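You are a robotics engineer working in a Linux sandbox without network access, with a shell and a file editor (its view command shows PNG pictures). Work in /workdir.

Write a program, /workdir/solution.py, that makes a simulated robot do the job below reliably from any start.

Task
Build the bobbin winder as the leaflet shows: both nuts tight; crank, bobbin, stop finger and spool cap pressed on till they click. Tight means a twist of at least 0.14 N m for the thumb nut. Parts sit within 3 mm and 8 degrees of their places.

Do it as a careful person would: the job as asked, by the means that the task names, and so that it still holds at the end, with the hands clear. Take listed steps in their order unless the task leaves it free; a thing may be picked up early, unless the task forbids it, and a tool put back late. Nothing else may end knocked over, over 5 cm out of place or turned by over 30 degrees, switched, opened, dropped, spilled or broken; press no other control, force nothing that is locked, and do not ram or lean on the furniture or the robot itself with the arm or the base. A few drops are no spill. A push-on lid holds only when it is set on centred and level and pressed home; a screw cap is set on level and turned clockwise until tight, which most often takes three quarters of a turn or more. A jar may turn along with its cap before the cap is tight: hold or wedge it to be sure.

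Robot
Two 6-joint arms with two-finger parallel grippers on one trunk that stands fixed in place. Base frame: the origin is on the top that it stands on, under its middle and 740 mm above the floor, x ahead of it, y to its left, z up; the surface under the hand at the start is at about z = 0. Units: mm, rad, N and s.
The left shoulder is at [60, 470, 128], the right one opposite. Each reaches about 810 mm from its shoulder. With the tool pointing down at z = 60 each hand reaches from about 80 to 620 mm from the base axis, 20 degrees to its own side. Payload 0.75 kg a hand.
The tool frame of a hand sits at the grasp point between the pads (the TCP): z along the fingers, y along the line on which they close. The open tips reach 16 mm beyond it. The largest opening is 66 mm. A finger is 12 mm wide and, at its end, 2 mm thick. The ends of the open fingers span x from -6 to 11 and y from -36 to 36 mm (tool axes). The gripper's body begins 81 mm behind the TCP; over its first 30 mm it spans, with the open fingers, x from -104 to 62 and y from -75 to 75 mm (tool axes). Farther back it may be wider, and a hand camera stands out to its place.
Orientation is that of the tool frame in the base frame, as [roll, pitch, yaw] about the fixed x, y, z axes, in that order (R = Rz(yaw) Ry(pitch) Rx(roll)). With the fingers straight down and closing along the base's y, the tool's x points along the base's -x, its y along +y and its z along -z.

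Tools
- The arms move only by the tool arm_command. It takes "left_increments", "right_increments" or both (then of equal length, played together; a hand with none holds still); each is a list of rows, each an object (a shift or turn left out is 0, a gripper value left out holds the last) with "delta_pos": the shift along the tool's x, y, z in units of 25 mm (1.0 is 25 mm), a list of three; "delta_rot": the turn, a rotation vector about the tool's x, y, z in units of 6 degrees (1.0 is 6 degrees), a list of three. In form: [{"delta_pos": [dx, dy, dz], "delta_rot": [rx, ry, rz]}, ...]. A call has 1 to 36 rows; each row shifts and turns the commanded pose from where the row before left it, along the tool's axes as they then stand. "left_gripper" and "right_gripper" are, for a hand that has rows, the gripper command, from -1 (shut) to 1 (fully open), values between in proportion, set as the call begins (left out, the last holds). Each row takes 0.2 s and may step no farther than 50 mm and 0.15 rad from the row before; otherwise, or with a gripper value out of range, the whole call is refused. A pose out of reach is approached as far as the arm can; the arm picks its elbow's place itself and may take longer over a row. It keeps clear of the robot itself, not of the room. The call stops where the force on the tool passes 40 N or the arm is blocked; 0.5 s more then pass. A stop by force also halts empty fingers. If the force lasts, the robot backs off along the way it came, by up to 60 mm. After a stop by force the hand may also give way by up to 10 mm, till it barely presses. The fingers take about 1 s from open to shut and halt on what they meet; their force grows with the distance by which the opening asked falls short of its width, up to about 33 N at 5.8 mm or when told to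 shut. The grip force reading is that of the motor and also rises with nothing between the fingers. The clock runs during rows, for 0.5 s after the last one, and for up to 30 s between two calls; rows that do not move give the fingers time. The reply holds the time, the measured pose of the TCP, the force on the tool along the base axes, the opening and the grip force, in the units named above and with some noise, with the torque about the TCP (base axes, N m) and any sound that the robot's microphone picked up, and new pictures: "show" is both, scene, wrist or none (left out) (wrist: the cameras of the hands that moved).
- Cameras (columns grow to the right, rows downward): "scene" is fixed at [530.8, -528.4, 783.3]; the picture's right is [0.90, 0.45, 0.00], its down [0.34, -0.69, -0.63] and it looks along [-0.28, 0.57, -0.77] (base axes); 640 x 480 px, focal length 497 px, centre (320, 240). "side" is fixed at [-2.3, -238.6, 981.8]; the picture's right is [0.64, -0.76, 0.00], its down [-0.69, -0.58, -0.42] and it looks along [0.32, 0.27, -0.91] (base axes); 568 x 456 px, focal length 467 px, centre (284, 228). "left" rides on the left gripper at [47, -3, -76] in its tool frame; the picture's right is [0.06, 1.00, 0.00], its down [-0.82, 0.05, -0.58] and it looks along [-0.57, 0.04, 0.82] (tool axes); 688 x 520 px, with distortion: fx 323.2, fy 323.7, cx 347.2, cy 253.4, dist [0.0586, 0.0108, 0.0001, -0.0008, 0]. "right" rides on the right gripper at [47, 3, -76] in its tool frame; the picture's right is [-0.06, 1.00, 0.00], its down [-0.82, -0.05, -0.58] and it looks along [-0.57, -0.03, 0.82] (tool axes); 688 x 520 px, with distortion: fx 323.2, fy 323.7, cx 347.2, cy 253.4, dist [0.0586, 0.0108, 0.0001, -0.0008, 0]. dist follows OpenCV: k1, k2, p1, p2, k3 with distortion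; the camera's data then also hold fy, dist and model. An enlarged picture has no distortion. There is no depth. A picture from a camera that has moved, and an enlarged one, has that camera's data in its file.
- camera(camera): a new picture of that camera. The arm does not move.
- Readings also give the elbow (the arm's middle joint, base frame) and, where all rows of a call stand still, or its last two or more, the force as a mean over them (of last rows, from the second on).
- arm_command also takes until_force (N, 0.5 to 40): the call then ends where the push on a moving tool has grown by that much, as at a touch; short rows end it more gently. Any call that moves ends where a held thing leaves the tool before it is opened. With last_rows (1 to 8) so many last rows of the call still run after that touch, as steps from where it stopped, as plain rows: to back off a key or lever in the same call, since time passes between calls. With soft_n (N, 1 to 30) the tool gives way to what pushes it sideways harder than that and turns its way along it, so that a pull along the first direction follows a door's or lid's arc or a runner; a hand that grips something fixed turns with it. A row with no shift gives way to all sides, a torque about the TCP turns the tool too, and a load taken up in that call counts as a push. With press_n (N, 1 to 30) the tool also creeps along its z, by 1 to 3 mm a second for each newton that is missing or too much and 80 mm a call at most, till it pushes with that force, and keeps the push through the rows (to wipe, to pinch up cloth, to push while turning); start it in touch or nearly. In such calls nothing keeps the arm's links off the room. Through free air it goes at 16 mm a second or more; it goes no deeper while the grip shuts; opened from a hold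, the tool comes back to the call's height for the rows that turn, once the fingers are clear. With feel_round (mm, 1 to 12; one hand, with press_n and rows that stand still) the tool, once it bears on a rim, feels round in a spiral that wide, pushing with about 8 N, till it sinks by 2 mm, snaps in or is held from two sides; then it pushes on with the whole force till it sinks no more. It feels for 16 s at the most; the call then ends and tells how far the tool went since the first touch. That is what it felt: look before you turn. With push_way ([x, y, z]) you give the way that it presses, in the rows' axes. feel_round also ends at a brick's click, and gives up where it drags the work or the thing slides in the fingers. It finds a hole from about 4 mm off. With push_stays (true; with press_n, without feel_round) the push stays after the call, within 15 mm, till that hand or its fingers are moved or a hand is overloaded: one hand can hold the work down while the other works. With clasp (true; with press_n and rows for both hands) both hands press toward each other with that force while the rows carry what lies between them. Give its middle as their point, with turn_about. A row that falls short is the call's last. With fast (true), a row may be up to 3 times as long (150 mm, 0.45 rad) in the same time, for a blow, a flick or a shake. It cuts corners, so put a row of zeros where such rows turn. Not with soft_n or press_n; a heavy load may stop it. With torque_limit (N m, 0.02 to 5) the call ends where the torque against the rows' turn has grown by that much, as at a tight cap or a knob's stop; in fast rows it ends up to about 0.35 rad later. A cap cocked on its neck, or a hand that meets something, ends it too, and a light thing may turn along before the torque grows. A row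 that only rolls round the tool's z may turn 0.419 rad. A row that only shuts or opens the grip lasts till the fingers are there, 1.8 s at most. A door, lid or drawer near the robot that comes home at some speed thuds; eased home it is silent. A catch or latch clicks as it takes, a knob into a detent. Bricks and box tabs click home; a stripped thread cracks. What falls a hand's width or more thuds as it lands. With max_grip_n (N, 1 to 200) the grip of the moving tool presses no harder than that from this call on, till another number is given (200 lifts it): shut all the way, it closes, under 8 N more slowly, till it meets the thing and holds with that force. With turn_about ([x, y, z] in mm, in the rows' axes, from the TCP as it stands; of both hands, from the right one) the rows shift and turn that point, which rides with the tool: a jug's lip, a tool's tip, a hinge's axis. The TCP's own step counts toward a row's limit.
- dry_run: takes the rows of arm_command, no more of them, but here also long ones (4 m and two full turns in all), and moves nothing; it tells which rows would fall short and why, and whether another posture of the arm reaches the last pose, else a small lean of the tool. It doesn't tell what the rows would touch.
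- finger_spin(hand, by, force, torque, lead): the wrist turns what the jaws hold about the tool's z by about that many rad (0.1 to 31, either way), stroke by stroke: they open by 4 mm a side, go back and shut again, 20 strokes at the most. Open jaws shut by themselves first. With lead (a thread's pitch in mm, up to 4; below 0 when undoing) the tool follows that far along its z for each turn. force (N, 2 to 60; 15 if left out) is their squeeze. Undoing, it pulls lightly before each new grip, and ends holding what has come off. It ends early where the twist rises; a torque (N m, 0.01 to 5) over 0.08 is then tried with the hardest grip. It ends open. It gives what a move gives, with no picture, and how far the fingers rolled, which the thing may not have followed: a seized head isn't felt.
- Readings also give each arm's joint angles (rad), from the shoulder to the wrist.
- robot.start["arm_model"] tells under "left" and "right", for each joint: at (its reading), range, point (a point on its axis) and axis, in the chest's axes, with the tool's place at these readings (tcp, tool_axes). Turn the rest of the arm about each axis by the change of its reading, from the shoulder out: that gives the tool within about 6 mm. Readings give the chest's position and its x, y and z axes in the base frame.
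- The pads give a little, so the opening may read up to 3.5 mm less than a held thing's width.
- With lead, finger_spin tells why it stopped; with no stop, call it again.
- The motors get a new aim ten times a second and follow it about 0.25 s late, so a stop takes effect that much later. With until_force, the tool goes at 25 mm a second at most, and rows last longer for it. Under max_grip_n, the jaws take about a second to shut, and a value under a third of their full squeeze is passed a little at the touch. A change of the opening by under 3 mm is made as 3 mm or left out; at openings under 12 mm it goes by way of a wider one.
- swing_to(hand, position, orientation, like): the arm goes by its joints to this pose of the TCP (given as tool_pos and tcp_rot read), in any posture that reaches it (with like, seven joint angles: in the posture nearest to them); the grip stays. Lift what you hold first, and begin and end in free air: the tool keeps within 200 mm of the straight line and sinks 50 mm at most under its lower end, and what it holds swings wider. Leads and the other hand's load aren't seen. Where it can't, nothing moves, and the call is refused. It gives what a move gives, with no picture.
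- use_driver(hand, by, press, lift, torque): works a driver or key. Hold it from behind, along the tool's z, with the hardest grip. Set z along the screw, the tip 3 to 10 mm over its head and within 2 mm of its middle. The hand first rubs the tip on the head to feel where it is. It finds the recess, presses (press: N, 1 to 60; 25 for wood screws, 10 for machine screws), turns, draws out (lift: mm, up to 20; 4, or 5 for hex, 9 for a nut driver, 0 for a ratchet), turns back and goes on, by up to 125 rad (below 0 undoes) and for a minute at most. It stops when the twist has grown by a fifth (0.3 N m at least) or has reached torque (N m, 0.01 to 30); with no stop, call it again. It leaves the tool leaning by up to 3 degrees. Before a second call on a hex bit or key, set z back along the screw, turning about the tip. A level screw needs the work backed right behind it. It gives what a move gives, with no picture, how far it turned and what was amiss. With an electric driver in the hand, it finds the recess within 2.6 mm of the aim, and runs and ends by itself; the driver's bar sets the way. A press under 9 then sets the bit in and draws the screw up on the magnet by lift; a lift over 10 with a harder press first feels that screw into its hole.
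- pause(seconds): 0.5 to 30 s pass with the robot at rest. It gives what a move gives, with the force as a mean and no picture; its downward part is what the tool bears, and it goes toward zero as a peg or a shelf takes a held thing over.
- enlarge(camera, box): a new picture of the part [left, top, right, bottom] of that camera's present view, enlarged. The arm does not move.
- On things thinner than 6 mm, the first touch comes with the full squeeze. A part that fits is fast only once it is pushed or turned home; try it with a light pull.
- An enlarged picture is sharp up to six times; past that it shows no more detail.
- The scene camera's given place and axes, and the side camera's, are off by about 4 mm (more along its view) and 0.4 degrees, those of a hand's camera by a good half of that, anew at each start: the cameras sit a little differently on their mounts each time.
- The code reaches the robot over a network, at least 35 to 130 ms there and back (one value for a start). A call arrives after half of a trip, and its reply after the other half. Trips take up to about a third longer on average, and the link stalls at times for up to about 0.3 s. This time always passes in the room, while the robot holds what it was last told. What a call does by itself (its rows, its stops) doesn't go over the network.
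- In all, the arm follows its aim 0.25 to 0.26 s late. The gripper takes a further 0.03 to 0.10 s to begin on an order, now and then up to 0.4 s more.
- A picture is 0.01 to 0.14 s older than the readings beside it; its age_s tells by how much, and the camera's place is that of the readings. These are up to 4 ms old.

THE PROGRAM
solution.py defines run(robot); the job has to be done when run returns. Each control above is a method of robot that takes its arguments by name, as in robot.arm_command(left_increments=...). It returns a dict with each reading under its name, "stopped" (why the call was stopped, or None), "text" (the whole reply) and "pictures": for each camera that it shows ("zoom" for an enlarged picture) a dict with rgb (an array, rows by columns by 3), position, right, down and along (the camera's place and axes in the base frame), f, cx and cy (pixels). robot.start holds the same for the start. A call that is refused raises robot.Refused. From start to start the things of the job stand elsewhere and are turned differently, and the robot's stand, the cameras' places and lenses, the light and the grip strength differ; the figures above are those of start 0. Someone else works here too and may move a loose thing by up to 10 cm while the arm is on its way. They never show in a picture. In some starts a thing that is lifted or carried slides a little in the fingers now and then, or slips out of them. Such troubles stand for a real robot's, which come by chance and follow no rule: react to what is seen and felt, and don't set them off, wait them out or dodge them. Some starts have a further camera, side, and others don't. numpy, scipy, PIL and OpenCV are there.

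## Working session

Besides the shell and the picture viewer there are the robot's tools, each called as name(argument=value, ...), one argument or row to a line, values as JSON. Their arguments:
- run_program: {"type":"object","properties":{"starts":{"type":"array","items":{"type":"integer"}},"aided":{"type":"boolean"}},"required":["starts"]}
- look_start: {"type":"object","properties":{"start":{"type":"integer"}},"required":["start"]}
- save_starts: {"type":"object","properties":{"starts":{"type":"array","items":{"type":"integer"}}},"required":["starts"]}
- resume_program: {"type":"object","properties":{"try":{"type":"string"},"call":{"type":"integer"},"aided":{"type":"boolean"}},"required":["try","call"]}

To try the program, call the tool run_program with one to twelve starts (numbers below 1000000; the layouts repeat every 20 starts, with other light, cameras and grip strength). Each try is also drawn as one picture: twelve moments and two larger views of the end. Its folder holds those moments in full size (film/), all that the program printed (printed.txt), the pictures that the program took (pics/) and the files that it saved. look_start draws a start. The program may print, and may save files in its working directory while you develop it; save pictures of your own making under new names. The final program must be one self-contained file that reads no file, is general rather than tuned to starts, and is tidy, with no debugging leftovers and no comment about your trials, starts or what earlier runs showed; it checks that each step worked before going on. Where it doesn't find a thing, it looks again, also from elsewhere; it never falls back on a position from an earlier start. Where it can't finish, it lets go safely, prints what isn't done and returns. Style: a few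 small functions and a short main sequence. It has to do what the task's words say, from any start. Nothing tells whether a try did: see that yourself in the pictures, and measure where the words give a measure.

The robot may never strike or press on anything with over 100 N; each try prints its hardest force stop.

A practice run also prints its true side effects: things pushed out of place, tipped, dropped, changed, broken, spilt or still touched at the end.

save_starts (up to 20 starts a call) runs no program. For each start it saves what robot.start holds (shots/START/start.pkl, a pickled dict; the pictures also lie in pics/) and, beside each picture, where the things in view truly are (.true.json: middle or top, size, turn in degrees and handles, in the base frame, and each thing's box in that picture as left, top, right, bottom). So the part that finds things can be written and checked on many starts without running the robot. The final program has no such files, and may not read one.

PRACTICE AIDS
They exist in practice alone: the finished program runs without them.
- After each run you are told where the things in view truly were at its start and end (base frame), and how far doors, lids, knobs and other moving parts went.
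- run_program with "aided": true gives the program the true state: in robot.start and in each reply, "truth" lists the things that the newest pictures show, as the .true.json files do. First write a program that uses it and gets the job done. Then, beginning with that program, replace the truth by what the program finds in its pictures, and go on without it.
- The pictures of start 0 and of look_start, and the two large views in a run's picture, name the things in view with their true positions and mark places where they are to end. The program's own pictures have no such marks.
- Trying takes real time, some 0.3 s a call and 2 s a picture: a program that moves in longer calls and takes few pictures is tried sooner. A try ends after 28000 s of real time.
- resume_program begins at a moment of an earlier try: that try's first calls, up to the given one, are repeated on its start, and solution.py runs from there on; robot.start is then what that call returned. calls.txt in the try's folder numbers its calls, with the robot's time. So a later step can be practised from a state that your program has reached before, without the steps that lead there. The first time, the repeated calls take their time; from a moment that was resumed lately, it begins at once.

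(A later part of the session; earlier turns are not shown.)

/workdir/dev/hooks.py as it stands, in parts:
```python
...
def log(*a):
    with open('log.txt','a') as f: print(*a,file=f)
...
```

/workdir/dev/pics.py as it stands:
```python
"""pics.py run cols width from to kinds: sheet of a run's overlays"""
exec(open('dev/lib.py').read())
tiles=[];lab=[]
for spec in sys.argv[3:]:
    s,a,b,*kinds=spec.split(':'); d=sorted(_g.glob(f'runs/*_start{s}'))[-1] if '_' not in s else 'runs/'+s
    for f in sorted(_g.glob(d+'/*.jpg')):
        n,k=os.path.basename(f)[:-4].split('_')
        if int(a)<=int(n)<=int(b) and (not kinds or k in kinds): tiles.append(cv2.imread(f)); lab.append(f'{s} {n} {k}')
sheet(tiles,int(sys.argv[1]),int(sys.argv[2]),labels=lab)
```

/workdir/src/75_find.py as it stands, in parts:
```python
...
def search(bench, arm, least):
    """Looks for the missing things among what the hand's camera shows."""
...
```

View /tmp/m.png

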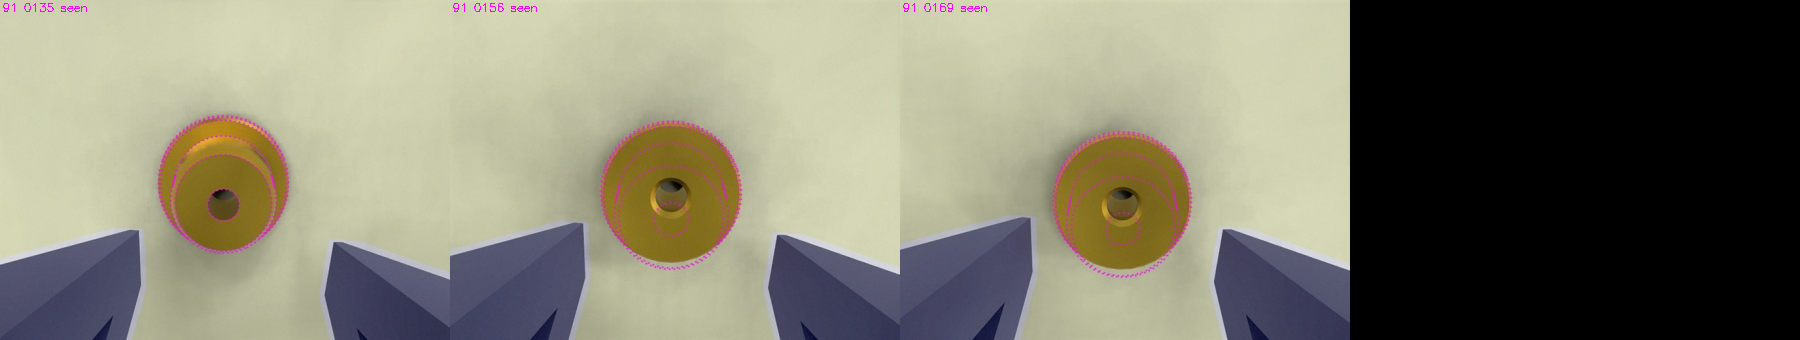

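```bash
cd /workdir && python3 -W ignore dev/pics.py 4 450 97:850:980:insp:held:seen; for s in 90 93 94 96; do echo == $s; grep -n -B8 -A3 "stops so far" runs/047_start$s/log.txt | cut -c1-330; done
```

```text
== 90
191-  inspect 819 [ 0.22 -0.15  1.72 -1.43 -4.11 -3.2 ] score 0.81 share 0.87
192-      press z 62.6 [ 4.6 11.1 15.2] [-1.1  -5.64  0.89 -3.52 -5.73  1.29] 7.7
193-      press z 62.6 [ 4.9 11.4 18.9] [ -1.08 -13.16  -4.6   -4.39  -5.84   3.11] 7.7
194-      press z 62.6 [ 2.9  3.9 16.1] [ -1.16 -21.26  -5.51  -4.65  -8.54   2.89] 7.7
195-      press z 62.5 [ 7.6 15.4 22.4] [ -1.84 -27.93 -11.45  -3.71  -7.62   1.93] 7.7
196-      press z 62.5 [ 2.7  4.3 20.3] [ -1.72 -31.64 -17.31  -4.74  -5.73   3.9 ] 7.7
197-      press z 62.5 [ 3.6  7.  24.6] [ -1.58 -37.56 -20.99  -5.4   -6.06   3.89] 7.7
198-      press z 62.5 [-1.  -4.4 21.6] [ -2.34 -43.96 -19.75  -4.09  -9.59  -2.99] 7.7
199:   call 834 arm_command | clock: 1340.8 / right joints allow a turn about the tool's z of: [5.061, -0.873] / heard: snap / stops so far: 1, the hardest at 40 N / stopped in row 4 (right hand): the force on the tool passed its limit at 40 N (the readings are from after the stop); the commanded pose is now the measured one
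200-      press z 61.7 [-5.  -8.7 -2.1] [0. 0. 0. 0. 0. 0.] 7.4
201-  base 840 [-0.05 -0.26  0.25 -0.08  0.02  0.02] share 0.73
202-  inspect 841 [-0.02 -0.03  0.34  0.    0.31 -3.  ] score 0.85 share 0.88
--
254-  base 1031 [ 0.05  0.7   0.63 -0.16 -0.45 -0.1 ] share 0.67
255-  mate spool pin [-0.14 -0.45 -0.02] share 0.73
256-   engage True 1040 [-1.4  -0.35 -3.97  0.56 -0.03 -0.68] F [-2.6  2.   2. ] w 18.0
257-   down lead 11.0 1041 [  1.56  -2.42 -10.86  -0.43  -0.02   0.3 ] F [ 2.1 -3.1 12.4] w 18.0
258-  base 1048 [ 0.23 -0.23 -0.39 -0.18  0.13  0.13] share 0.70
259-  inspect 1049 [-0.81  0.12  1.28  0.03  0.1  -0.  ] score 0.76 share 0.82
260-      press z 101.7 [-2.8  5.  12.2] [ -1.2  -16.21  -2.56   4.14  -9.19  -0.77] 9.9
261-      press z 100.7 [-0.7  0.5 18.7] [  1.29 -22.49 -12.12  -3.79  -6.2    6.48] 9.9
262:   call 1059 arm_command | clock: 1681.0 / left joints allow a turn about the tool's z of: [2.967, -2.967] / heard: snap / stops so far: 1, the hardest at 40 N
263-      press z 100.5 [ 0.5 -0.2 22.8] [  1.03 -29.97 -15.66  -0.56 -10.66   6.9 ] 10.0
264-  base 1065 [-0.1  -0.27 -0.63 -0.29  0.08 -0.02] share 0.71
265-  inspect 1066 [-0.2  -0.4   0.6   0.2   0.15 -0.  ] score 0.77 share 0.82
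== 93
48-CHECKPOINT 2 184 clock 313.0 17:56:59 cpu 71
49-PLAN spindle left 184 seated yaw 300 285 lean -0
50-  seen 189 [-0.12 -0.39 -0.74 -0.    0.12 -0.  ] score 0.56 share 0.77
51-  grasp [ 2.37 -2.57  0.65 -0.16 -0.17 -0.09] width 16.6
52-  held 199 [-0.57  0.06 -0.1   0.09  0.21 -0.01] tilt 0.2 share 0.85 0.85 pinch [ 5.56  0.08 11.72]
53-  base 200 [ 0.17 -0.08 -0.28 -0.09 -0.05  0.02] share 0.70
54-   engage True 208 [-0.39 -0.49 -5.52  0.13 -0.16  0.02] F [ 1.3 -3.8  3.9] w 16.6
55-   down lead 14.0 209 [ -0.56  -0.72 -12.45  -0.05   0.05  -0.28] F [ 1.4 -1.4  7.8] w 16.6
56:   call 211 arm_command | clock: 354.1 / left joints allow a turn about the tool's z of: [2.967, -2.967] / stops so far: 1, the hardest at 40 N / stopped in row 1 (left hand): the force on the tool passed its limit at 40 N (the readings are from after the stop); the commanded pose is now the measured one
57-TROUBLE 211 stopped in row 1 (left hand): the force on the tool passed its limit at 40 N (the readings are from after the stop); the commanded pose is now the measured one (array([205.06,   1.5 ,  22.72]), 28.6)
58-  base 217 [ 0.   -0.18 -0.13 -0.12  0.06 -0.08] share 0.72
59-  inspect 218 [-0.19 -0.06  0.17 -0.12 -0.16 -0.  ] score 0.61 share 0.85
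--
89-  base 354 [ 0.25  0.01  0.05  0.44  0.37 -0.05] share 0.71
90-  inspect 355 [ 0.12  0.56  3.58  0.47 -0.34 -0.  ] score 0.78 share 0.80
91-   stroke 363 [-0.59  0.53  5.07] q6 2.69 [ 0.6 -0.3 -0.3] 0.08 20.8 False
92-  base 369 [-0.31  0.12 -0.02  0.41  0.39 -0.02] share 0.71
93-  inspect 370 [ 0.22  0.45  2.88  0.28 -0.61  0.  ] score 0.78 share 0.80
94-   stroke 378 [-0.38  0.49  6.08] q6 2.70 [-0.8  0.6 -2.8] 0.07 20.8 False
95-  base 384 [ 0.11  0.09 -0.59  0.35  0.59 -0.02] share 0.72
96-  inspect 385 [ 0.25  0.33  2.13 -0.07 -0.79  0.  ] score 0.80 share 0.83
97:   call 393 arm_command | clock: 672.3 / right joints allow a turn about the tool's z of: [1.571, -4.363] / stops so far: 1, the hardest at 40 N / stopped in row 22 (right hand): the torque grew by the amount asked; the commanded pose is now the measured one
98-   stroke 393 [-2.07  0.19  5.22] q6 1.52 [-0.4 -1.5 -1.3] -0.14 20.8 True
99-  base 399 [ 0.28 -0.11  0.07  0.12  0.06  0.2 ] share 0.78
100-  inspect 400 [-0.46 -0.81  1.79 -0.33  0.12  0.  ] score 0.84 share 0.80
--
103-  inspect 422 [-0.53 -0.67  1.44 -0.12  0.48  0.  ] score 0.86 share 0.82
104-CHECKPOINT 5 422 clock 705.0 18:08:43 cpu 101
105-PLAN thumb nut right 422 seated yaw 45 75 lean -0
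106-  seen 427 [-0.1  -0.37  2.37 -0.2   0.24 -0.  ] score 0.83 share 0.77
107-  grasp [ 0.28  1.54  0.25  0.18  0.06 -0.3 ] width 20.8
108-  held 438 [-0.01 -0.07  0.27  0.07  0.3  -0.  ] tilt 1.0 share 0.88 0.88 pinch [ 2.94 -0.03 11.72]
109-  base 439 [ 0.92 -0.3   0.1   0.28  0.7   0.06] share 0.70
110-   engage True 443 [-1.4   0.32 -3.67 -0.11  0.11 -0.15] F [-2.5 -6.5  6.6] w 20.8
111:   call 445 arm_command | clock: 740.6 / right joints allow a turn about the tool's z of: [1.571, -4.363] / stops so far: 1, the hardest at 40 N / stopped in row 9 (right hand): the torque grew by the amount asked; the commanded pose is now the measured one
112-  base 453 [-1.11  0.2  -1.13  0.32  0.7  -0.26] share 0.70
113-  inspect 454 [ 0.    0.5   7.82 -0.1  -0.39 -0.  ] score 0.84 share 0.87
114-   stroke 464 [-0.43  0.28  4.55] q6 2.69 [-1.3 -6.1 -6. ] 0.02 21.2 False
--
124-  base 516 [-0.21 -0.1  -0.81  0.3   0.72  0.02] share 0.69
125-  inspect 517 [-0.    0.51  4.35 -0.08 -0.46  0.  ] score 0.85 share 0.86
126-   stroke 525 [-0.55 -0.23  4.21] q6 2.68 [ -3.3 -12.3  -6.7] 0.07 20.8 False
127-  base 531 [ 0.05  0.07 -0.87  0.29  0.71 -0.  ] share 0.68
128-  inspect 532 [-0.24  0.55  3.53  0.02 -0.25  0.  ] score 0.86 share 0.86
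129-   stroke 540 [-0.67  0.38  3.42] q6 2.69 [-1.7 -4.1 -4.1] 0.08 21.0 False
130-  base 546 [-0.18 -0.05 -0.88  0.28  0.73  0.01] share 0.69
131-  inspect 547 [-0.09  0.52  2.67 -0.09 -0.47 -0.  ] score 0.85 share 0.86
132:   call 557 arm_command | clock: 935.5 / right joints allow a turn about the tool's z of: [1.047, -4.887] / stops so far: 1, the hardest at 40 N / stopped in row 24 (right hand): the torque grew by the amount asked; the commanded pose is now the measured one
133-   stroke 557 [-1.29  0.56  4.45] q6 1.93 [1.1 2.7 2. ] -0.17 20.8 True
134-  base 563 [0.81 0.12 0.05 0.08 0.65 0.29] share 0.74
135-  inspect 564 [-0.92 -0.47  1.49  0.14 -0.24  0.  ] score 0.84 share 0.80
--
139-CHECKPOINT 6 590 clock 975.2 18:16:08 cpu 120
140-PLAN bobbin left 590 seated yaw 315 285 lean -0
141-  seen 597 [-0.9  -0.91 -1.19 -0.52 -0.24 -0.  ] score 0.72 share 0.78
142-  grasp [-0.03 -2.88  1.17 -0.37 -0.36  0.25] width 19.1
143-  held 607 [-1.13  0.03  0.02  0.27 -0.78 -0.  ] tilt 0.6 share 0.80 0.77 pinch [ 3.78  0.05 12.34]
144-  base 608 [-0.9  -0.72 -0.37 -0.11  0.08  0.02] share 0.72
145-  mate spindle [-0.38 -0.15  0.02] share 0.78
146-   engage True 612 [ 0.   -0.48 -4.09  0.43  0.14  0.31] F [-2.4  7.   0.2] w 19.1
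147:   call 613 arm_command | clock: 1012.3 / left joints allow a turn about the tool's z of: [2.967, -2.967] / heard: snap / stops so far: 1, the hardest at 40 N
148-   down lead 13.0 613 [  0.1   -0.66 -13.85   0.07  -0.06  -0.28] F [ 0.5 -4.1  4.5] w 19.1
149-  base 620 [ 0.03  0.22 -0.4  -0.25  0.52 -0.25] share 0.73
150-  inspect 621 [-0.12 -0.56 -0.75 -0.43 -0.89  0.  ] score 0.64 share 0.83
--
160-  held 667 [-1.32 -0.34  3.05  1.79 -9.51  6.2 ] tilt 9.3 share 0.57 0.66 pinch [ 3.15 -0.06 14.23]
161-  base 668 [0.58 0.6  0.04 0.05 0.3  0.24] share 0.75
162-  mate drive wheel [-0.48 -0.05  0.  ] share 0.79
163-   engage True 673 [-0.38  0.11 -4.59 -0.31  0.44  0.14] F [-1.3 -6.9  0.5] w 16.8
164-   down lead 8.0 674 [-0.07  0.49 -6.86 -0.23 -0.07  0.14] F [ 2.8  9.3 14.3] w 16.8
165-  base 681 [ 0.24 -0.01  0.2   0.1   0.71 -0.05] share 0.79
166-  inspect 682 [-0.25  0.05  1.38 -0.99 -1.49  0.8 ] score 0.65 share 0.63
167-      press z 71.3 [-1.6 -5.1 10.4] [ -2.81 -11.2   -2.03  -4.66   4.66  -4.15] 11.8
168:   call 689 arm_command | clock: 1135.9 / right joints allow a turn about the tool's z of: [3.491, -2.443] / heard: snap / stops so far: 1, the hardest at 40 N
169-      press z 70.3 [ 0.5 -1.9 19.7] [ -3.14 -22.64  -7.21 -11.27   5.33  -2.04] 11.8
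170-  base 695 [-0.06 -0.22  0.21  0.09  0.81 -0.05] share 0.79
171-  inspect 696 [-0.75 -0.44  0.5  -1.63 -0.24  0.43] score 0.67 share 0.62
--
180-  base 731 [ 0.17  0.15  0.09  0.04  0.33 -0.03] share 0.75
181-  inspect 732 [-0.14  0.21  1.88  2.83 -3.53  0.4 ] score 0.79 share 0.86
182-      press z 62.9 [ 0.2 -1.2  9.8] [-0.48 -8.91  0.59  1.82 -1.24 -1.57] 7.8
183-      press z 62.8 [ 0.9  2.  17.7] [ -1.09 -18.83  -7.24   2.65  -1.49  -2.64] 7.8
184-      press z 62.8 [-1.2 -1.4 18.6] [ -1.21 -26.49 -11.67   1.88  -2.52  -2.73] 7.8
185-      press z 62.7 [ 2.5  4.3 22.5] [ -1.33 -33.69 -15.66   1.14  -3.8   -2.81] 7.8
186-      press z 62.6 [ 0.4  1.8 25.5] [ -1.36 -39.   -19.18   0.56  -4.66  -2.82] 7.8
187-      press z 62.6 [ 2.5  7.6 28.1] [ -1.58 -43.07 -22.27   0.13  -5.03  -3.04] 7.8
188:   call 744 arm_command | clock: 1231.0 / right joints allow a turn about the tool's z of: [4.887, -1.047] / heard: snap / stops so far: 1, the hardest at 40 N
189-      press z 61.8 [ 0.7  2.3 25.5] [ -1.22 -44.99 -23.85  -1.08  -5.34  -2.37] 7.6
190-  base 750 [ 0.08 -0.29  0.23  0.04  0.32  0.03] share 0.75
191-  inspect 751 [-0.28  0.    0.31  0.01  0.06  0.5 ] score 0.86 share 0.88
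--
245-   down lead 11.0 937 [-0.63  0.43 -9.73  0.04  0.04  0.03] F [ 6.3 19.5  4.4] w 17.6
246-  base 944 [-0.23 -0.57 -1.13 -0.24  0.5   0.35] share 0.69
247-  inspect 945 [-0.42  0.13  2.36 -0.26 -0.17 -0.  ] score 0.73 share 0.78
248-      press z 100.9 [0.7 2.8 9.5] [ 0.44 -8.77  5.18 -3.14 -7.69  2.52] 9.2
249-      press z 100.6 [-0.2  3.6 14.4] [  0.46 -17.89  -1.02  -3.08  -7.16   2.49] 9.2
250-      press z 100.5 [ -4.4 -12.9  13.7] [ -0.39 -27.67  -2.6   -1.45  -1.01   1.23] 9.2
251-      press z 100.2 [ 3.6  9.8 26. ] [ -0.62 -34.08  -9.7   -0.84  -6.3    1.13] 9.2
252-      press z 99.8 [ 1.2  4.7 25. ] [ -0.47 -37.42 -11.08  -0.97  -5.68   1.24] 9.2
253:   call 959 arm_command | clock: 1557.5 / right joints allow a turn about the tool's z of: [3.142, -2.967] / heard: snap / stops so far: 1, the hardest at 40 N
254-      press z 99.2 [ 0.6 -0.6 24.4] [ -1.78 -41.96 -10.74   1.07  -7.12   0.75] 9.4
255-  base 965 [-0.32 -0.13 -0.82 -0.05  0.34  0.14] share 0.70
256-  inspect 966 [-0.53 -0.    0.83 -0.28 -0.41  0.  ] score 0.73 share 0.79
== 94
223-      press z 64.0 [ 1.  -8.   5.7] [-3.51 -5.99 -1.61 -9.83 -2.09  1.7 ] 8.5
224-      press z 63.2 [ 4.7 11.6 17. ] [ -7.54 -17.67  -6.07 -12.62  -9.77   2.07] 8.1
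225-      press z 63.1 [ 3.  -2.4 12.7] [ -9.09 -24.23 -11.49 -17.25 -10.64   3.47] 7.8
226-      press z 62.9 [ 6.6  9.8 21.5] [-13.57 -32.28 -18.28 -16.44 -12.39  -3.05] 7.8
227-      press z 62.9 [ 5.4  2.3 18.6] [-14.14 -37.31 -22.51 -21.3  -12.97  -0.06] 7.8
228-      press z 62.9 [ 9.  15.1 28.1] [-16.29 -43.44 -27.52 -23.82 -15.3    1.34] 7.8
229-      press z 62.8 [ 7.6  7.4 25.7] [-16.21 -46.41 -28.97 -27.67 -16.43   3.57] 7.8
230-      press z 62.7 [10.1 10.9 28.1] [-16.98 -50.95 -29.87 -30.14 -19.89   5.32] 7.8
231:   call 999 arm_command | clock: 1564.9 / right joints allow a turn about the tool's z of: [1.571, -4.363] / stops so far: 1, the hardest at 40 N / stopped in row 4 (right hand): the force on the tool passed its limit at 40 N (the readings are from after the stop); the commanded pose is now the measured one
232-      press z 63.5 [0.4 1.8 5.8] [0. 0. 0. 0. 0. 0.] 8.1
233-  base 1005 [-0.   -0.31  0.17 -0.06  0.   -0.02] share 0.72
234-  inspect 1006 [-0.34  0.24  2.53  2.22 -2.5  -3.01] score 0.82 share 0.74
--
249-  inspect 1045 [-0.1   0.31  2.44  1.96 -3.62  1.1 ] score 0.79 share 0.78
250-      press z 63.3 [-1.  -4.1  7.6] [-0.7  -7.25 -1.68 -5.47 -1.48  2.12] 8.1
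251-      press z 63.3 [ 1.7 -3.1 11.8] [ -2.76 -17.79  -9.07  -5.33  -4.58   1.8 ] 7.4
252-      press z 63.3 [ 3.8 10.2 22.1] [ -3.59 -26.72 -15.41  -7.53  -9.27   2.52] 7.8
253-      press z 63.2 [ 2.5  3.1 19.1] [ -4.01 -32.96 -16.86  -9.22 -12.43   4.05] 7.0
254-      press z 63.1 [ 5.  14.8 25.8] [ -5.61 -38.98 -21.52  -8.11 -14.71   4.41] 7.0
255-      press z 63.1 [ 5.   9.  25.5] [ -5.84 -43.   -23.75  -9.87 -16.58   4.23] 6.7
256-      press z 62.9 [ 6.1 16.3 27.9] [ -7.11 -47.15 -25.48  -8.23 -18.82   2.07] 6.7
257:   call 1072 arm_command | clock: 1692.0 / right joints allow a turn about the tool's z of: [1.571, -4.538] / heard: snap / stops so far: 1, the hardest at 40 N
258-      press z 60.9 [ 3.4  3.5 23.8] [ -8.64 -47.18 -27.12  -6.73 -12.22   2.12] 10.7
259-  base 1078 [-0.26  0.12  0.38 -0.05  0.    0.  ] share 0.70
260-  inspect 1079 [-0.2  -0.06  0.87 -0.08 -0.45  3.07] score 0.81 share 0.78
--
338-  base 1311 [-0.06 -0.35 -0.19  0.02 -0.03  0.02] share 0.76
339-  inspect 1312 [-0.11  0.03  1.1  -0.16  0.    0.  ] score 0.89 share 0.86
340-      press z 100.3 [-1.1 -3.  11. ] [  1.19 -12.73   0.66  -0.16  -8.18   2.16] 9.2
341-      press z 100.3 [ -3.5 -14.3  11. ] [  1.08 -23.41  -2.42   0.01   0.     1.41] 9.2
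342-      press z 99.9 [ 1.2 12.4 23.7] [  1.08 -32.2   -5.89   0.51  -8.59   1.54] 9.2
343-      press z 100.1 [ 1.9 13.7 26.6] [  1.28 -40.35  -1.96  -1.79 -12.65   1.92] 9.2
344-      press z 100.1 [ 2.  14.  27.9] [  1.23 -37.39 -15.91  -2.27  -6.46   1.73] 9.2
345-      press z 100.0 [ -3.5 -16.2  16.7] [  1.06 -44.5  -10.04  -2.21  -3.73   3.22] 9.2
346:   call 1324 arm_command | clock: 2064.2 / right joints allow a turn about the tool's z of: [0.0, -5.934] / heard: snap / stops so far: 1, the hardest at 40 N
347-      press z 98.9 [ -3.3 -16.5  19.3] [  1.14 -51.11 -10.88  -2.78  -8.17   3.29] 9.2
348-  base 1330 [-0.05 -0.02 -0.37 -0.11 -0.09  0.05] share 0.76
349-  inspect 1331 [-2.3  -2.1   0.2   2.24 -1.82  0.  ] score 0.55 share 0.85
== 96
204-  inspect 895 [-0.47 -0.01  2.29  0.39 -1.82  3.65] score 0.79 share 0.80
205-      press z 62.6 [-0.6 -3.7 14.5] [  1.39 -11.3   -4.27  15.12   2.36  -0.44] 8.1
206-      press z 62.1 [-0.1 -7.  21.3] [  6.46 -19.67 -11.48  24.63   1.76   0.25] 8.1
207-      press z 62.1 [ 0.4 -9.4 26.4] [  8.92 -27.14 -14.19  34.41  -0.44  -0.45] 8.1
208-      press z 61.9 [-2.6 -8.1 26. ] [ 12.35 -32.47 -15.29  37.05  -3.34  -1.44] 8.1
209-      press z 61.6 [ -1.6 -13.9  31.7] [ 14.58 -36.09 -18.72  41.57  -3.24  -4.06] 8.1
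210-      press z 61.7 [-4.3 -6.8 28.1] [ 17.94 -38.54 -20.79  39.84  -2.87   3.98] 8.1
211-      press z 61.6 [ -3.3 -10.9  32.4] [ 18.85 -41.32 -23.95  44.39  -2.32   2.28] 8.1
212:   call 910 arm_command | clock: 1498.2 / left joints allow a turn about the tool's z of: [4.363, -1.745] / stops so far: 1, the hardest at 40 N / stopped in row 5 (left hand): the force on the tool passed its limit at 40 N (the readings are from after the stop); the commanded pose is now the measured one
213-      press z 62.8 [-0.8  1.   4.7] [0. 0. 0. 0. 0. 0.] 8.1
214-  base 916 [ 0.39  0.17 -0.24  0.11 -0.1   0.04] share 0.78
215-  inspect 917 [-0.49 -0.34  2.7  -3.29 -2.07 -5.8 ] score 0.80 share 0.81
216-   turned back 924 -5.8049777638121824 13.3 -0.03
217-  base 930 [-0.38 -0.05 -0.18  0.19 -0.04 -0.04] share 0.78
218-  inspect 931 [-0.5   0.04  2.43  0.77 -2.2   0.27] score 0.78 share 0.78
219-      press z 62.5 [-1.7  0.3 10.1] [ 4.55 -8.31 -5.56  9.09 -3.65  4.97] 8.3
220-      press z 62.1 [ 2.2 -7.9 21.6] [  5.63 -18.68 -14.28  21.26  -6.32   0.16] 8.3
221-      press z 61.9 [  1.9 -10.7  25.2] [  7.44 -24.86 -18.82  27.68  -6.84  -1.15] 8.3
222:   call 944 arm_command | clock: 1558.3 / left joints allow a turn about the tool's z of: [4.363, -1.571] / heard: snap / stops so far: 1, the hardest at 40 N
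223-      press z 61.0 [-1.2 -8.5 26.6] [ 11.51 -29.87 -19.4   28.06  -9.72   1.7 ] 7.9
224-  base 950 [ 0.07 -0.13 -0.45  0.22  0.04  0.  ] share 0.78
225-  inspect 951 [-0.08 -0.06  0.47 -0.72 -0.23 -1.56] score 0.81 share 0.78
--
277-  held 1125 [ 0.42 -0.06 -0.32  0.05  0.33  0.  ] tilt 0.3 share 0.86 0.86 pinch [ 4.56 -0.04 11.8 ]
278-  base 1126 [ 0.17 -0.57 -0.34  0.48  0.03 -0.17] share 0.73
279-  mate spool pin [ 0.34 -0.73  0.  ] share 0.81
280-   engage True 1134 [-1.07  1.16 -3.05  0.47  0.41  0.04] F [-3.3  4.2 -0.8] w 17.8
281-   down lead 11.0 1135 [  0.68  -0.29 -10.16   0.01  -0.16  -0.08] F [ 0.7 -1.   7.8] w 17.8
282-  base 1142 [ 0.02  0.88 -0.49 -0.25 -0.03  0.12] share 0.77
283-  inspect 1143 [ 0.18 -0.14  1.31  0.35  0.25  0.  ] score 0.89 share 0.83
284-      press z 99.3 [-0.4  0.9 14. ] [ -1.15 -12.27  -6.11   1.5   -1.4   -4.2 ] 9.5
285:   call 1151 arm_command | clock: 1874.2 / left joints allow a turn about the tool's z of: [2.967, -2.967] / heard: snap / stops so far: 1, the hardest at 40 N
286-      press z 98.3 [ 1.7 -1.3 20.7] [  0.01 -22.26 -12.84   0.57  -1.87  -4.88] 9.5
287-  base 1157 [-0.18 -0.37 -0.74 -0.11  0.01 -0.04] share 0.77
288-  inspect 1158 [-0.11  0.29  0.1  -0.01  0.11  0.  ] score 0.90 share 0.82
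```

View /tmp/m.png

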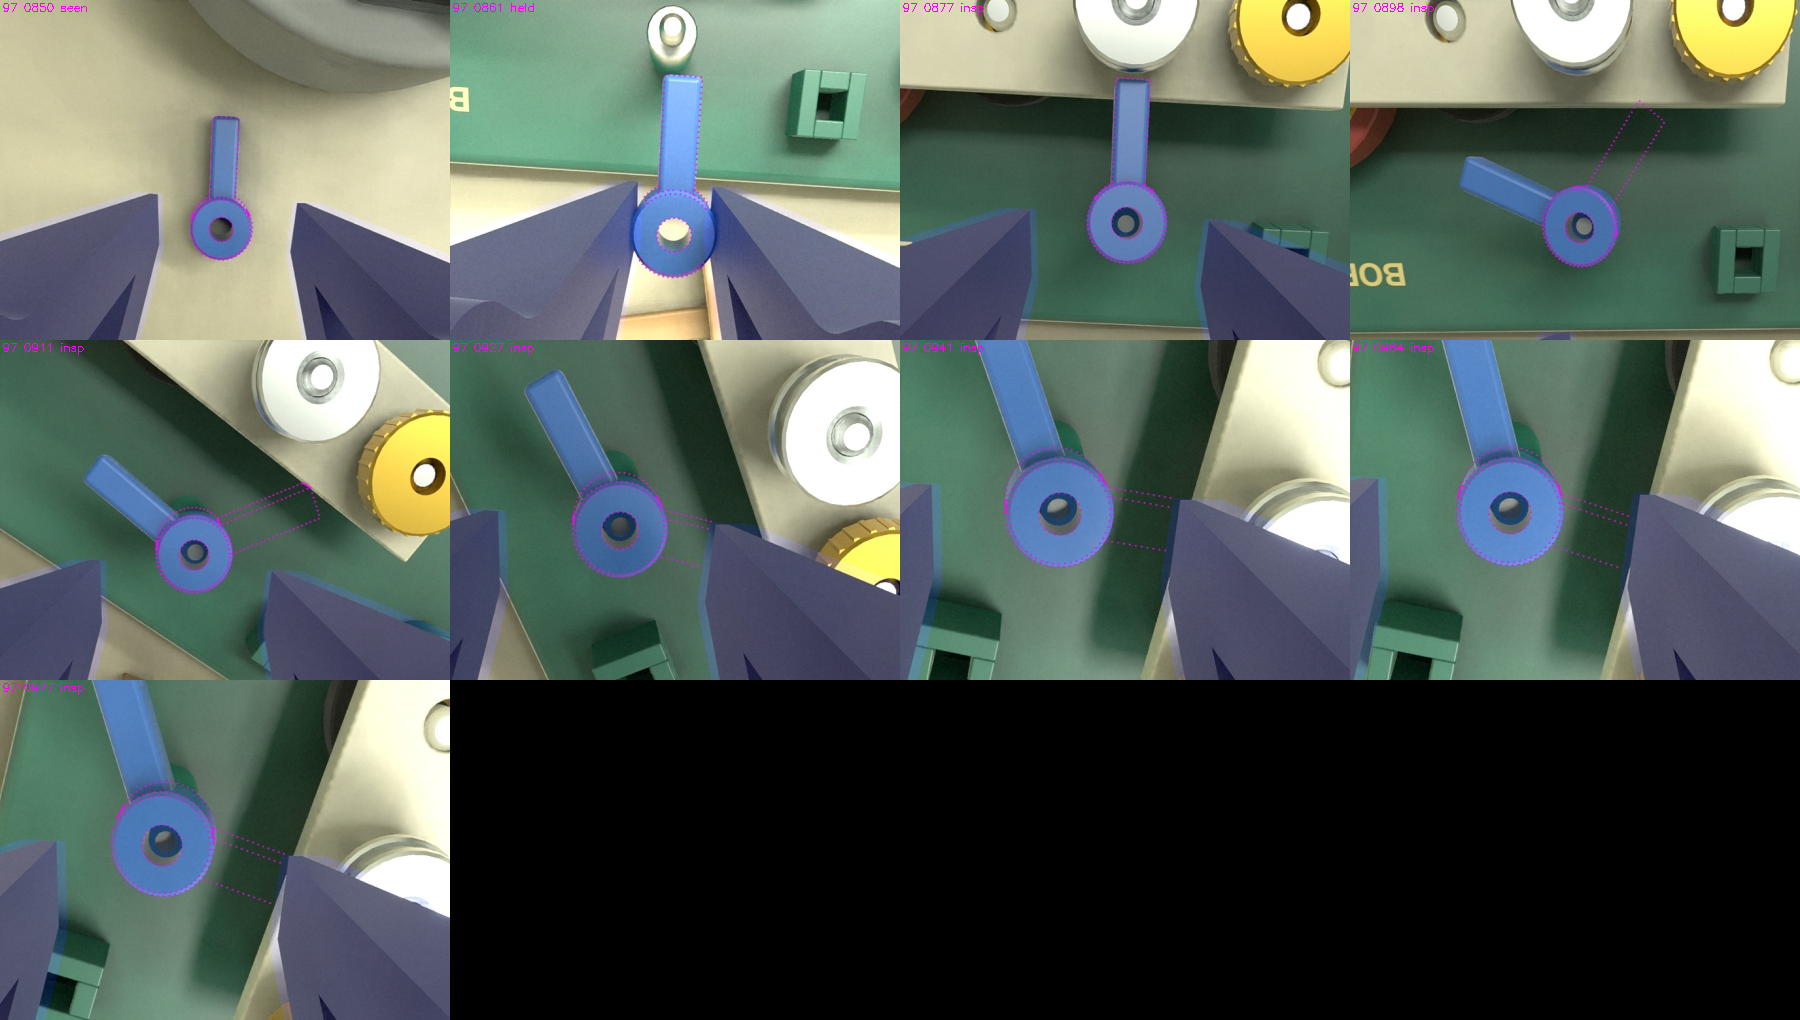

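```bash
cd /workdir && cat > dev/t_press.py <<'EOF'
import glob,re,sys
import numpy as np
for name in sys.argv[2:]:
  print('=====',name)
  for d in sorted(glob.glob('runs/0*_start*')):
    if int(d[5:8])<int(sys.argv[1]): continue
    try: L=open(d+'/log.txt').read()
    except: continue
    segs=re.split(r'\n(?=PLAN )',L)
    for s in segs:
        if not s.startswith('PLAN '+name) or 'seated' not in s.split('\n')[0]: continue
        head=s.split('\n')[0].split(); out=[]; cur=None; clicked=False
        for l in s.split('\n'):
            if 'CHECKPOINT' in l: break
            if 'heard: snap' in l or 'click' in l: clicked=True; out.append('SNAP')
            if 'passed its limit' in l and 'call' in l: out.append('STOP')
            if 'down lead' in l: out.append('dn%s'%re.search(r'F \[(.*?)\]',l).group(1).split()[-1])
            m=re.search(r'press z (\S+) \[(.*?)\] \[(.*?)\] (\S+)',l)
            if m:
                F=np.array(m.group(2).split(),float); e=np.array(m.group(3).split(),float)
                if cur is None: cur=[0,0,0]; out.append(cur)
                cur[0]+=1; cur[1]=max(cur[1],round(F[2])); cur[2]=max(cur[2],round(abs(e[1])))
            if 'inspect' in l:
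                cur=None; v=re.search(r'\[(.*?)\]',l).group(1).split(); out.append('i%.1f/%d'%(float(v[2]),float(v[5])))
            if 'turned back' in l: out.append('TB')
        print(d[5:].replace('start',''),head[-7][0],'lean',head[-1],' '.join(str(o).replace(' ','') for o in out))
EOF
python3 dev/t_press.py 33 "stop finger"
```

```text
===== stop finger
033_46 8 lean -0 dn2.4 i3.5/0 [3,22,27] SNAP i1.6/0
033_47 7 lean -0 dn14.7 i2.1/-1 [3,21,29] SNAP i1.2/-1
033_49 9 lean -0 dn15.3 i3.1/4 TB i2.6/6 TB i2.5/5 TB i2.5/-6 TB i3.1/11 TB i2.9/-1 [3,26,29] SNAP i1.3/0
033_52 8 lean -0 dn17.4 i2.8/9 TB i2.6/8 TB i2.4/-1 [3,22,28] SNAP i1.6/-1
033_54 7 lean -0 dn2.2 i3.7/1 [4,23,31] SNAP i1.7/-2
033_55 8 lean -0 dn16.1 i3.4/0 [5,24,35] SNAP i1.6/0
037_11 4 lean -0 
037_11 4 lean 9 dn0. i1.3/-2 [5,23,38] SNAP i0.3/-4
038_56 9 lean 9 
038_56 9 lean 9 dn1. i2.3/3 [3,25,25] SNAP i0.0/0
038_58 8 lean -0 dn14.8 i1.7/0 [3,25,32] SNAP i0.3/-2
038_59 8 lean -0 dn12.6 i2.5/-14 TB i2.9/5 TB i3.3/3 [7,25,50] SNAP i1.4/3
038_60 7 lean -0 dn14.2 i1.9/1 [3,16,33] SNAP i0.7/0
038_61 9 lean -0 dn4.7 i3.5/1 [10,23,52] SNAP i1.4/1
038_68 9 lean -0 dn12.9 i1.8/0 [6,33,40] SNAP i0.2/0
038_70 7 lean -0 dn14.6 i1.9/-6 TB i2.1/6 TB i2.1/9 TB i2.2/14 TB i2.1/0 [6,31,46] SNAP i0.8/-1
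038_71 8 lean -0 dn4. i2.6/0 [3,17,22] SNAP i1.1/0
038_73 7 lean -0 dn16.3 i2.2/0 [4,24,35] SNAP i0.5/-1
039_80 1 lean -0 
039_81 7 lean -0 
039_82 7 lean -0 dn15.3 i3.5/0 [4,27,30] SNAP i1.9/0
039_83 6 lean -0 dn0. i1.6/0 [4,27,37] SNAP i0.3/0
039_84 6 lean -0 dn17.6 i3.2/0 [4,23,31] SNAP i1.1/0
039_85 6 lean -0 dn1.6 i2.3/1 [4,27,32] SNAP i1.7/1
039_86 8 lean -0 
039_86 8 lean -0 dn14. i0.5/0 [10,37,55] i0.7/1 [10,36,55] STOP i0.5/1 [8,36,50] STOP i0.6/0 [10,35,56] i0.1/1 [9,33,48] STOP i0.8/0 [10,35,54] i0.7/0 [9,35,51] STOP
039_87 5 lean -0 dn10.5 i3.7/0 [10,30,57] STOP i2.1/-2 [5,24,39] SNAP i1.1/-2
040_62 8 lean -0 dn3.1 i1.7/0 [5,28,37] SNAP i1.2/0
040_63 8 lean -0 dn9.3 i1.6/0 [4,25,32] SNAP i0.1/0
040_64 9 lean -0 dn15. i2.3/0 [9,27,46] SNAP i1.6/-2
040_65 8 lean -0 dn12.4 i3.7/4 TB i2.4/3 [2,18,18] SNAP i1.2/3
040_66 8 lean -0 dn17.9 i3.5/1 [5,29,35] SNAP i1.0/0
040_67 8 lean -0 dn3. i2.8/1 [5,28,47] SNAP i1.3/2
040_69 8 lean -0 dn1.1 i2.6/0 [5,29,39] SNAP i1.5/0
040_72 7 lean -0 dn17.1 i2.8/4 TB i2.7/6 TB i2.9/2 [3,25,29] SNAP i1.8/3
040_75 9 lean -0 dn16.5 i3.4/0 [2,13,20] SNAP i1.4/-1
040_76 9 lean 9 dn1.9 i2.3/0 [2,20,20] SNAP i0.7/0
041_80 5 lean -0 dn15.7 i2.4/1 [4,25,29] SNAP i1.8/0
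041_81 7 lean -0 
041_82 5 lean -0 
041_82 6 lean -0 dn2.9 i3.9/4 TB i3.8/1 [4,26,31] SNAP i1.0/1
041_83 6 lean -0 
041_83 6 lean -0 dn0.9 i0.3/0 [8,37,51] i0.1/-6 TB i-0.0/2 [10,35,55] i0.4/0 [8,34,50] STOP i0.8/0 [10,33,50] STOP i0.5/-1 [8,34,48] STOP i0.7/-4 TB
041_84 7 lean -0 dn16.8 i2.5/1 [2,13,19] SNAP i1.7/0
041_85 1 lean -0 
041_85 1 lean -0 dn2.4 i1.4/6 TB i0.6/6 TB i1.1/0 [9,34,48] STOP i1.2/0 [8,37,48] i1.3/-1 [10,35,56] i1.0/-1 [10,36,54] STOP i2.0/-1 [9,36,50] STOP
041_86 8 lean -0 
041_86 8 lean -0 dn0.5 i2.0/-6 TB i1.9/9 TB i2.3/3 [5,25,31] SNAP i0.9/0
041_87 5 lean -0 dn1.9 i1.7/4 TB i1.8/0 [6,24,31] SNAP i0.5/-2
047_78 9 lean -0 dn15.7 i2.1/0 [3,25,27] SNAP i0.6/0
047_79 7 lean -0 
047_79 7 lean -0 dn15.7 i1.9/0 [6,25,38] SNAP i0.5/0
047_88 9 lean -0 dn13.9 i2.1/0 [2,16,19] SNAP i0.7/0
047_89 7 lean -0 dn12.5 i1.9/2 [5,29,37] SNAP i1.1/1
047_90 7 lean -0 dn0.5 i1.7/-3 [8,25,44] SNAP STOP i0.3/-3
047_92 8 lean -0 dn15.7 i3.1/5 TB i2.6/9 TB i3.2/-1 [5,27,34] SNAP i1.9/-2
047_93 6 lean -0 dn13.1 i1.9/0 [7,28,45] SNAP i0.3/0
047_94 8 lean 17 dn0. i1.8/0 [10,30,56] i2.2/-5 TB i2.4/0 [9,28,51] STOP i2.5/-3 [10,26,55] i2.7/4 TB i2.4/1 [8,28,47] SNAP i0.9/3
047_95 9 lean -0 dn1.6 i2.8/0 [4,25,33] SNAP i0.7/0
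047_96 8 lean 9 
047_96 8 lean 9 dn14.6 i2.1/-19 TB i2.3/3 [8,32,41] STOP i2.7/-5 TB i2.4/0 [4,27,30] SNAP i0.5/-1
047_97 8 lean 17 dn13.6 i1.8/0 [8,37,43] i1.5/-35 TB i2.7/-32 TB i2.6/-35 TB i2.0/2 [7,30,44] STOP i2.4/-6 TB i2.4/-1 [10,30,49] STOP
```

```bash
cd /workdir && grep -H "left the tool" runs/0*/printed.txt | grep -v "^runs/0\(39\|41\)" | cut -c1-110; echo; grep -H "not where it was" runs/0*/printed.txt | grep -v "^runs/0\(39\|41\)" | cut -c1-110; echo; sed -n '/CHECKPOINT 0/,/CHECKPOINT 1 /p' runs/047_start92/log.txt | cut -c1-200;  sed -n '/CHECKPOINT 0/,/CHECKPOINT 1 /p' runs/047_start96/log.txt | cut -c1-200; sed -n '/CHECKPOINT 8/,/CHECKPOINT 9 /p' runs/047_start96/log.txt | cut -c1-200 | head -12
```

```text
runs/031_start40/printed.txt:crank: stopped in row 5 (right hand): the held thing left the tool; the commanded
runs/031_start44/printed.txt:idler hub: stopped in row 7 (left hand): the held thing left the tool; the comman
runs/038_start61/printed.txt:crank: stopped in row 7 (right hand): the held thing left the tool; the commanded
runs/038_start61/printed.txt:crank: stopped in row 6 (right hand): the held thing left the tool; the commanded
runs/040_start74/printed.txt:thumb nut: stopped in row 7 (right hand): the held thing left the tool; the comma
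runs/040_start77/printed.txt:rubber tyre: stopped in row 5 (left hand): the held thing left the tool; the comm
runs/047_start91/printed.txt:idler hub: stopped in row 6 (left hand): the held thing left the tool; the comman
runs/047_start96/printed.txt:idler hub: stopped in row 6 (left hand): the held thing left the tool; the comman

runs/031_start43/printed.txt:crank: the crank is not where it was
runs/033_start47/printed.txt:drive wheel: the drive wheel is not where it was
runs/033_start49/printed.txt:crank: the crank is not where it was
runs/033_start54/printed.txt:thumb nut: the thumb nut is not where it was
runs/038_start56/printed.txt:drive wheel: the drive wheel is not where it was
runs/038_start57/printed.txt:crank: the crank is not where it was
runs/038_start58/printed.txt:thread guide: the thread guide is not where it was
runs/040_start65/printed.txt:thumb nut: the thumb nut is not where it was
runs/040_start66/printed.txt:bobbin: the bobbin is not where it was
runs/040_start74/printed.txt:thumb nut: the thumb nut is not where it was
runs/040_start77/printed.txt:thumb nut: the thumb nut is not where it was
runs/047_start79/printed.txt:stop finger: the stop finger is not where it was
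runs/047_start91/printed.txt:idler hub: the idler hub is not where it was
runs/047_start91/printed.txt:idler hub: the idler hub is not where it was
runs/047_start94/printed.txt:idler hub: the idler hub is not where it was

CHECKPOINT 0 124 clock 217.5 17:55:29 cpu 69
PLAN idler hub left 124 seated yaw 315 270 lean -0
  seen 131 [ 3.54 -1.02  0.32 -1.02 -0.92  0.  ] score 0.81 share 0.69
  grasp [-0.2  -0.91 -3.09  0.49  0.39  0.22] width 27.7
TROUBLE 142 the fingers missed the idler hub (array([440.07,  52.11,   4.19]), 27.7)
PLAN idler hub left 145 seated yaw 285 270 lean -0
  seen 150 [ 0.55 -2.72 -0.07 -0.71  0.28 -0.  ] score 0.78 share 0.72
  grasp [ 0.49  0.74 -5.61  0.38  0.27 -0.17] width 27.5
TROUBLE 156 the fingers missed the idler hub (array([441.38,  51.1 ,   1.6 ]), 27.5)
  found idler hub 0.59 [442.56  51.68  -0.56] tilt 0
PLAN idler hub left 164 seated yaw 300 270 lean -0
  seen 169 [-0.68 -1.02  0.05 -1.11 -0.41  0.  ] score 0.80 share 0.71
  grasp [-0.02 -1.19 -3.99  0.3  -0.03  0.19] width 27.1
TROUBLE 185 the fingers missed the idler hub (array([441.75,  49.7 ,   3.09]), 27.1)
  found idler hub 0.49 [442.04  50.7   -0.38] tilt 0
PLAN idler hub left 193 seated yaw 315 270 lean -0
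  seen 198 [-0.36 -0.97  0.25 -0.97 -0.68  0.  ] score 0.81 share 0.70
  grasp [-0.98 -1.54 -0.63  0.22 -0.17 -0.53] width 20.9
  held 210 [-0.13  0.04  0.55  0.03 -0.01  0.  ] tilt 0.3 share 0.84 0.84 pinch [ 2.96  0.07 11.12]
  base 211 [-1.1  -1.44  0.4  -0.16  0.04 -0.17] share 0.75
   engage True 228 [-0.11  0.1  -2.77 -0.06 -0.01  0.18] F [-5.1 16.4 -1.5] w 20.9
   down lead 25.0 229 [  0.73  -0.36 -26.46  -0.16  -0.12  -0.17] F [-0.1  0.7  4.9] w 20.9
  base 236 [ 0.04 -0.16  0.31 -0.13 -0.04  0.02] share 0.77
  inspect 237 [-0.27 -0.4  -0.14 -1.69 -0.07  0.  ] score 0.84 share 0.78
CHECKPOINT 1 237 clock 379.9 17:58:36 cpu 84
CHECKPOINT 0 118 clock 224.3 17:54:42 cpu 69
PLAN idler hub left 118 seated yaw 285 270 lean -0
  seen 125 [-1.72 -0.24 -0.22 -1.43 -0.14 -0.  ] score 0.83 share 0.77
  grasp [ 0.54  0.65 -1.54 -0.03  0.38  0.17] width 20.5
   call 132 arm_command | clock: 250.4 / left joints allow a turn about the tool's z of: [3.316, -2.618] / stopped in row 6 (left hand): the held thing left the tool; the commanded pose is now the mea
TROUBLE 132 stopped in row 6 (left hand): the held thing left the tool; the commanded pose is now the measured one (array([ 48.69, 111.15,  27.58]), 0.0)
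  found idler hub 0.85 [ 48.04 114.28  -2.08] tilt 1
PLAN idler hub left 140 seated yaw 285 270 lean -0
  seen 145 [-0.01 -2.27 -0.62 -1.5  -0.66 -0.  ] score 0.84 share 0.76
  grasp [-0.62  1.35  1.03 -0.12  0.34  0.06] width 20.5
  held 157 [-0.16  0.05  0.45  0.02 -0.08  0.  ] tilt 0.6 share 0.86 0.86 pinch [ 1.12  0.03 12.71]
  base 158 [-0.71 -1.73 -0.4  -0.3   0.18 -0.16] share 0.76
   engage True 168 [-0.24 -0.27 -3.42  0.24 -0.1   0.01] F [-1.2  1.3  4.4] w 20.5
   down lead 25.0 169 [ -0.07  -0.4  -24.85  -0.15   0.29   0.18] F [ 0.2 -3.2  4.4] w 20.5
  base 176 [-0.15  0.02 -0.36 -0.26  0.02  0.  ] share 0.79
  inspect 177 [-0.08 -0.39 -0.63 -1.81  0.05  0.  ] score 0.87 share 0.80
CHECKPOINT 1 177 clock 312.9 17:56:32 cpu 79
CHECKPOINT 8 826 clock 1344.8 18:24:50 cpu 175
PLAN stop finger left 826 seated yaw 128 0 lean 9
  seen 833 [-1.7   0.76  0.76  0.45 -0.03 -0.41] score 0.84 share 0.75
TROUBLE 839 the fingers did not get to the stop finger (array([ 171.87, -135.52,    8.36]), 25.1)
PLAN stop finger left 842 seated yaw 128 0 lean 9
  seen 847 [-0.13  0.31  0.13  0.28  0.01 -0.02] score 0.82 share 0.75
  grasp [-0.98  0.47 -0.01 -0.16 -0.25  0.07] width 12.7
  held 857 [ 0.96 -0.04 -0.84  0.34 -0.47 -1.  ] tilt 1.0 share 0.83 0.83 pinch [ 4.62 -0.03 10.52]
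  base 858 [-0.14 -0.21 -0.4   0.08  0.16 -0.14] share 0.78
   engage True 865 [-0.31 -0.07 -4.27  0.43  0.27 -0.31] F [-0.2  0.6  3.1] w 12.7
   down lead 8.0 866 [-0.26 -0.79 -6.57  0.37  0.27 -0.26] F [ 4.6 -1.9 14.6] w 12.7
  base 873 [ 0.02 -0.33 -0.38  0.05 -0.    0.03] share 0.77
```

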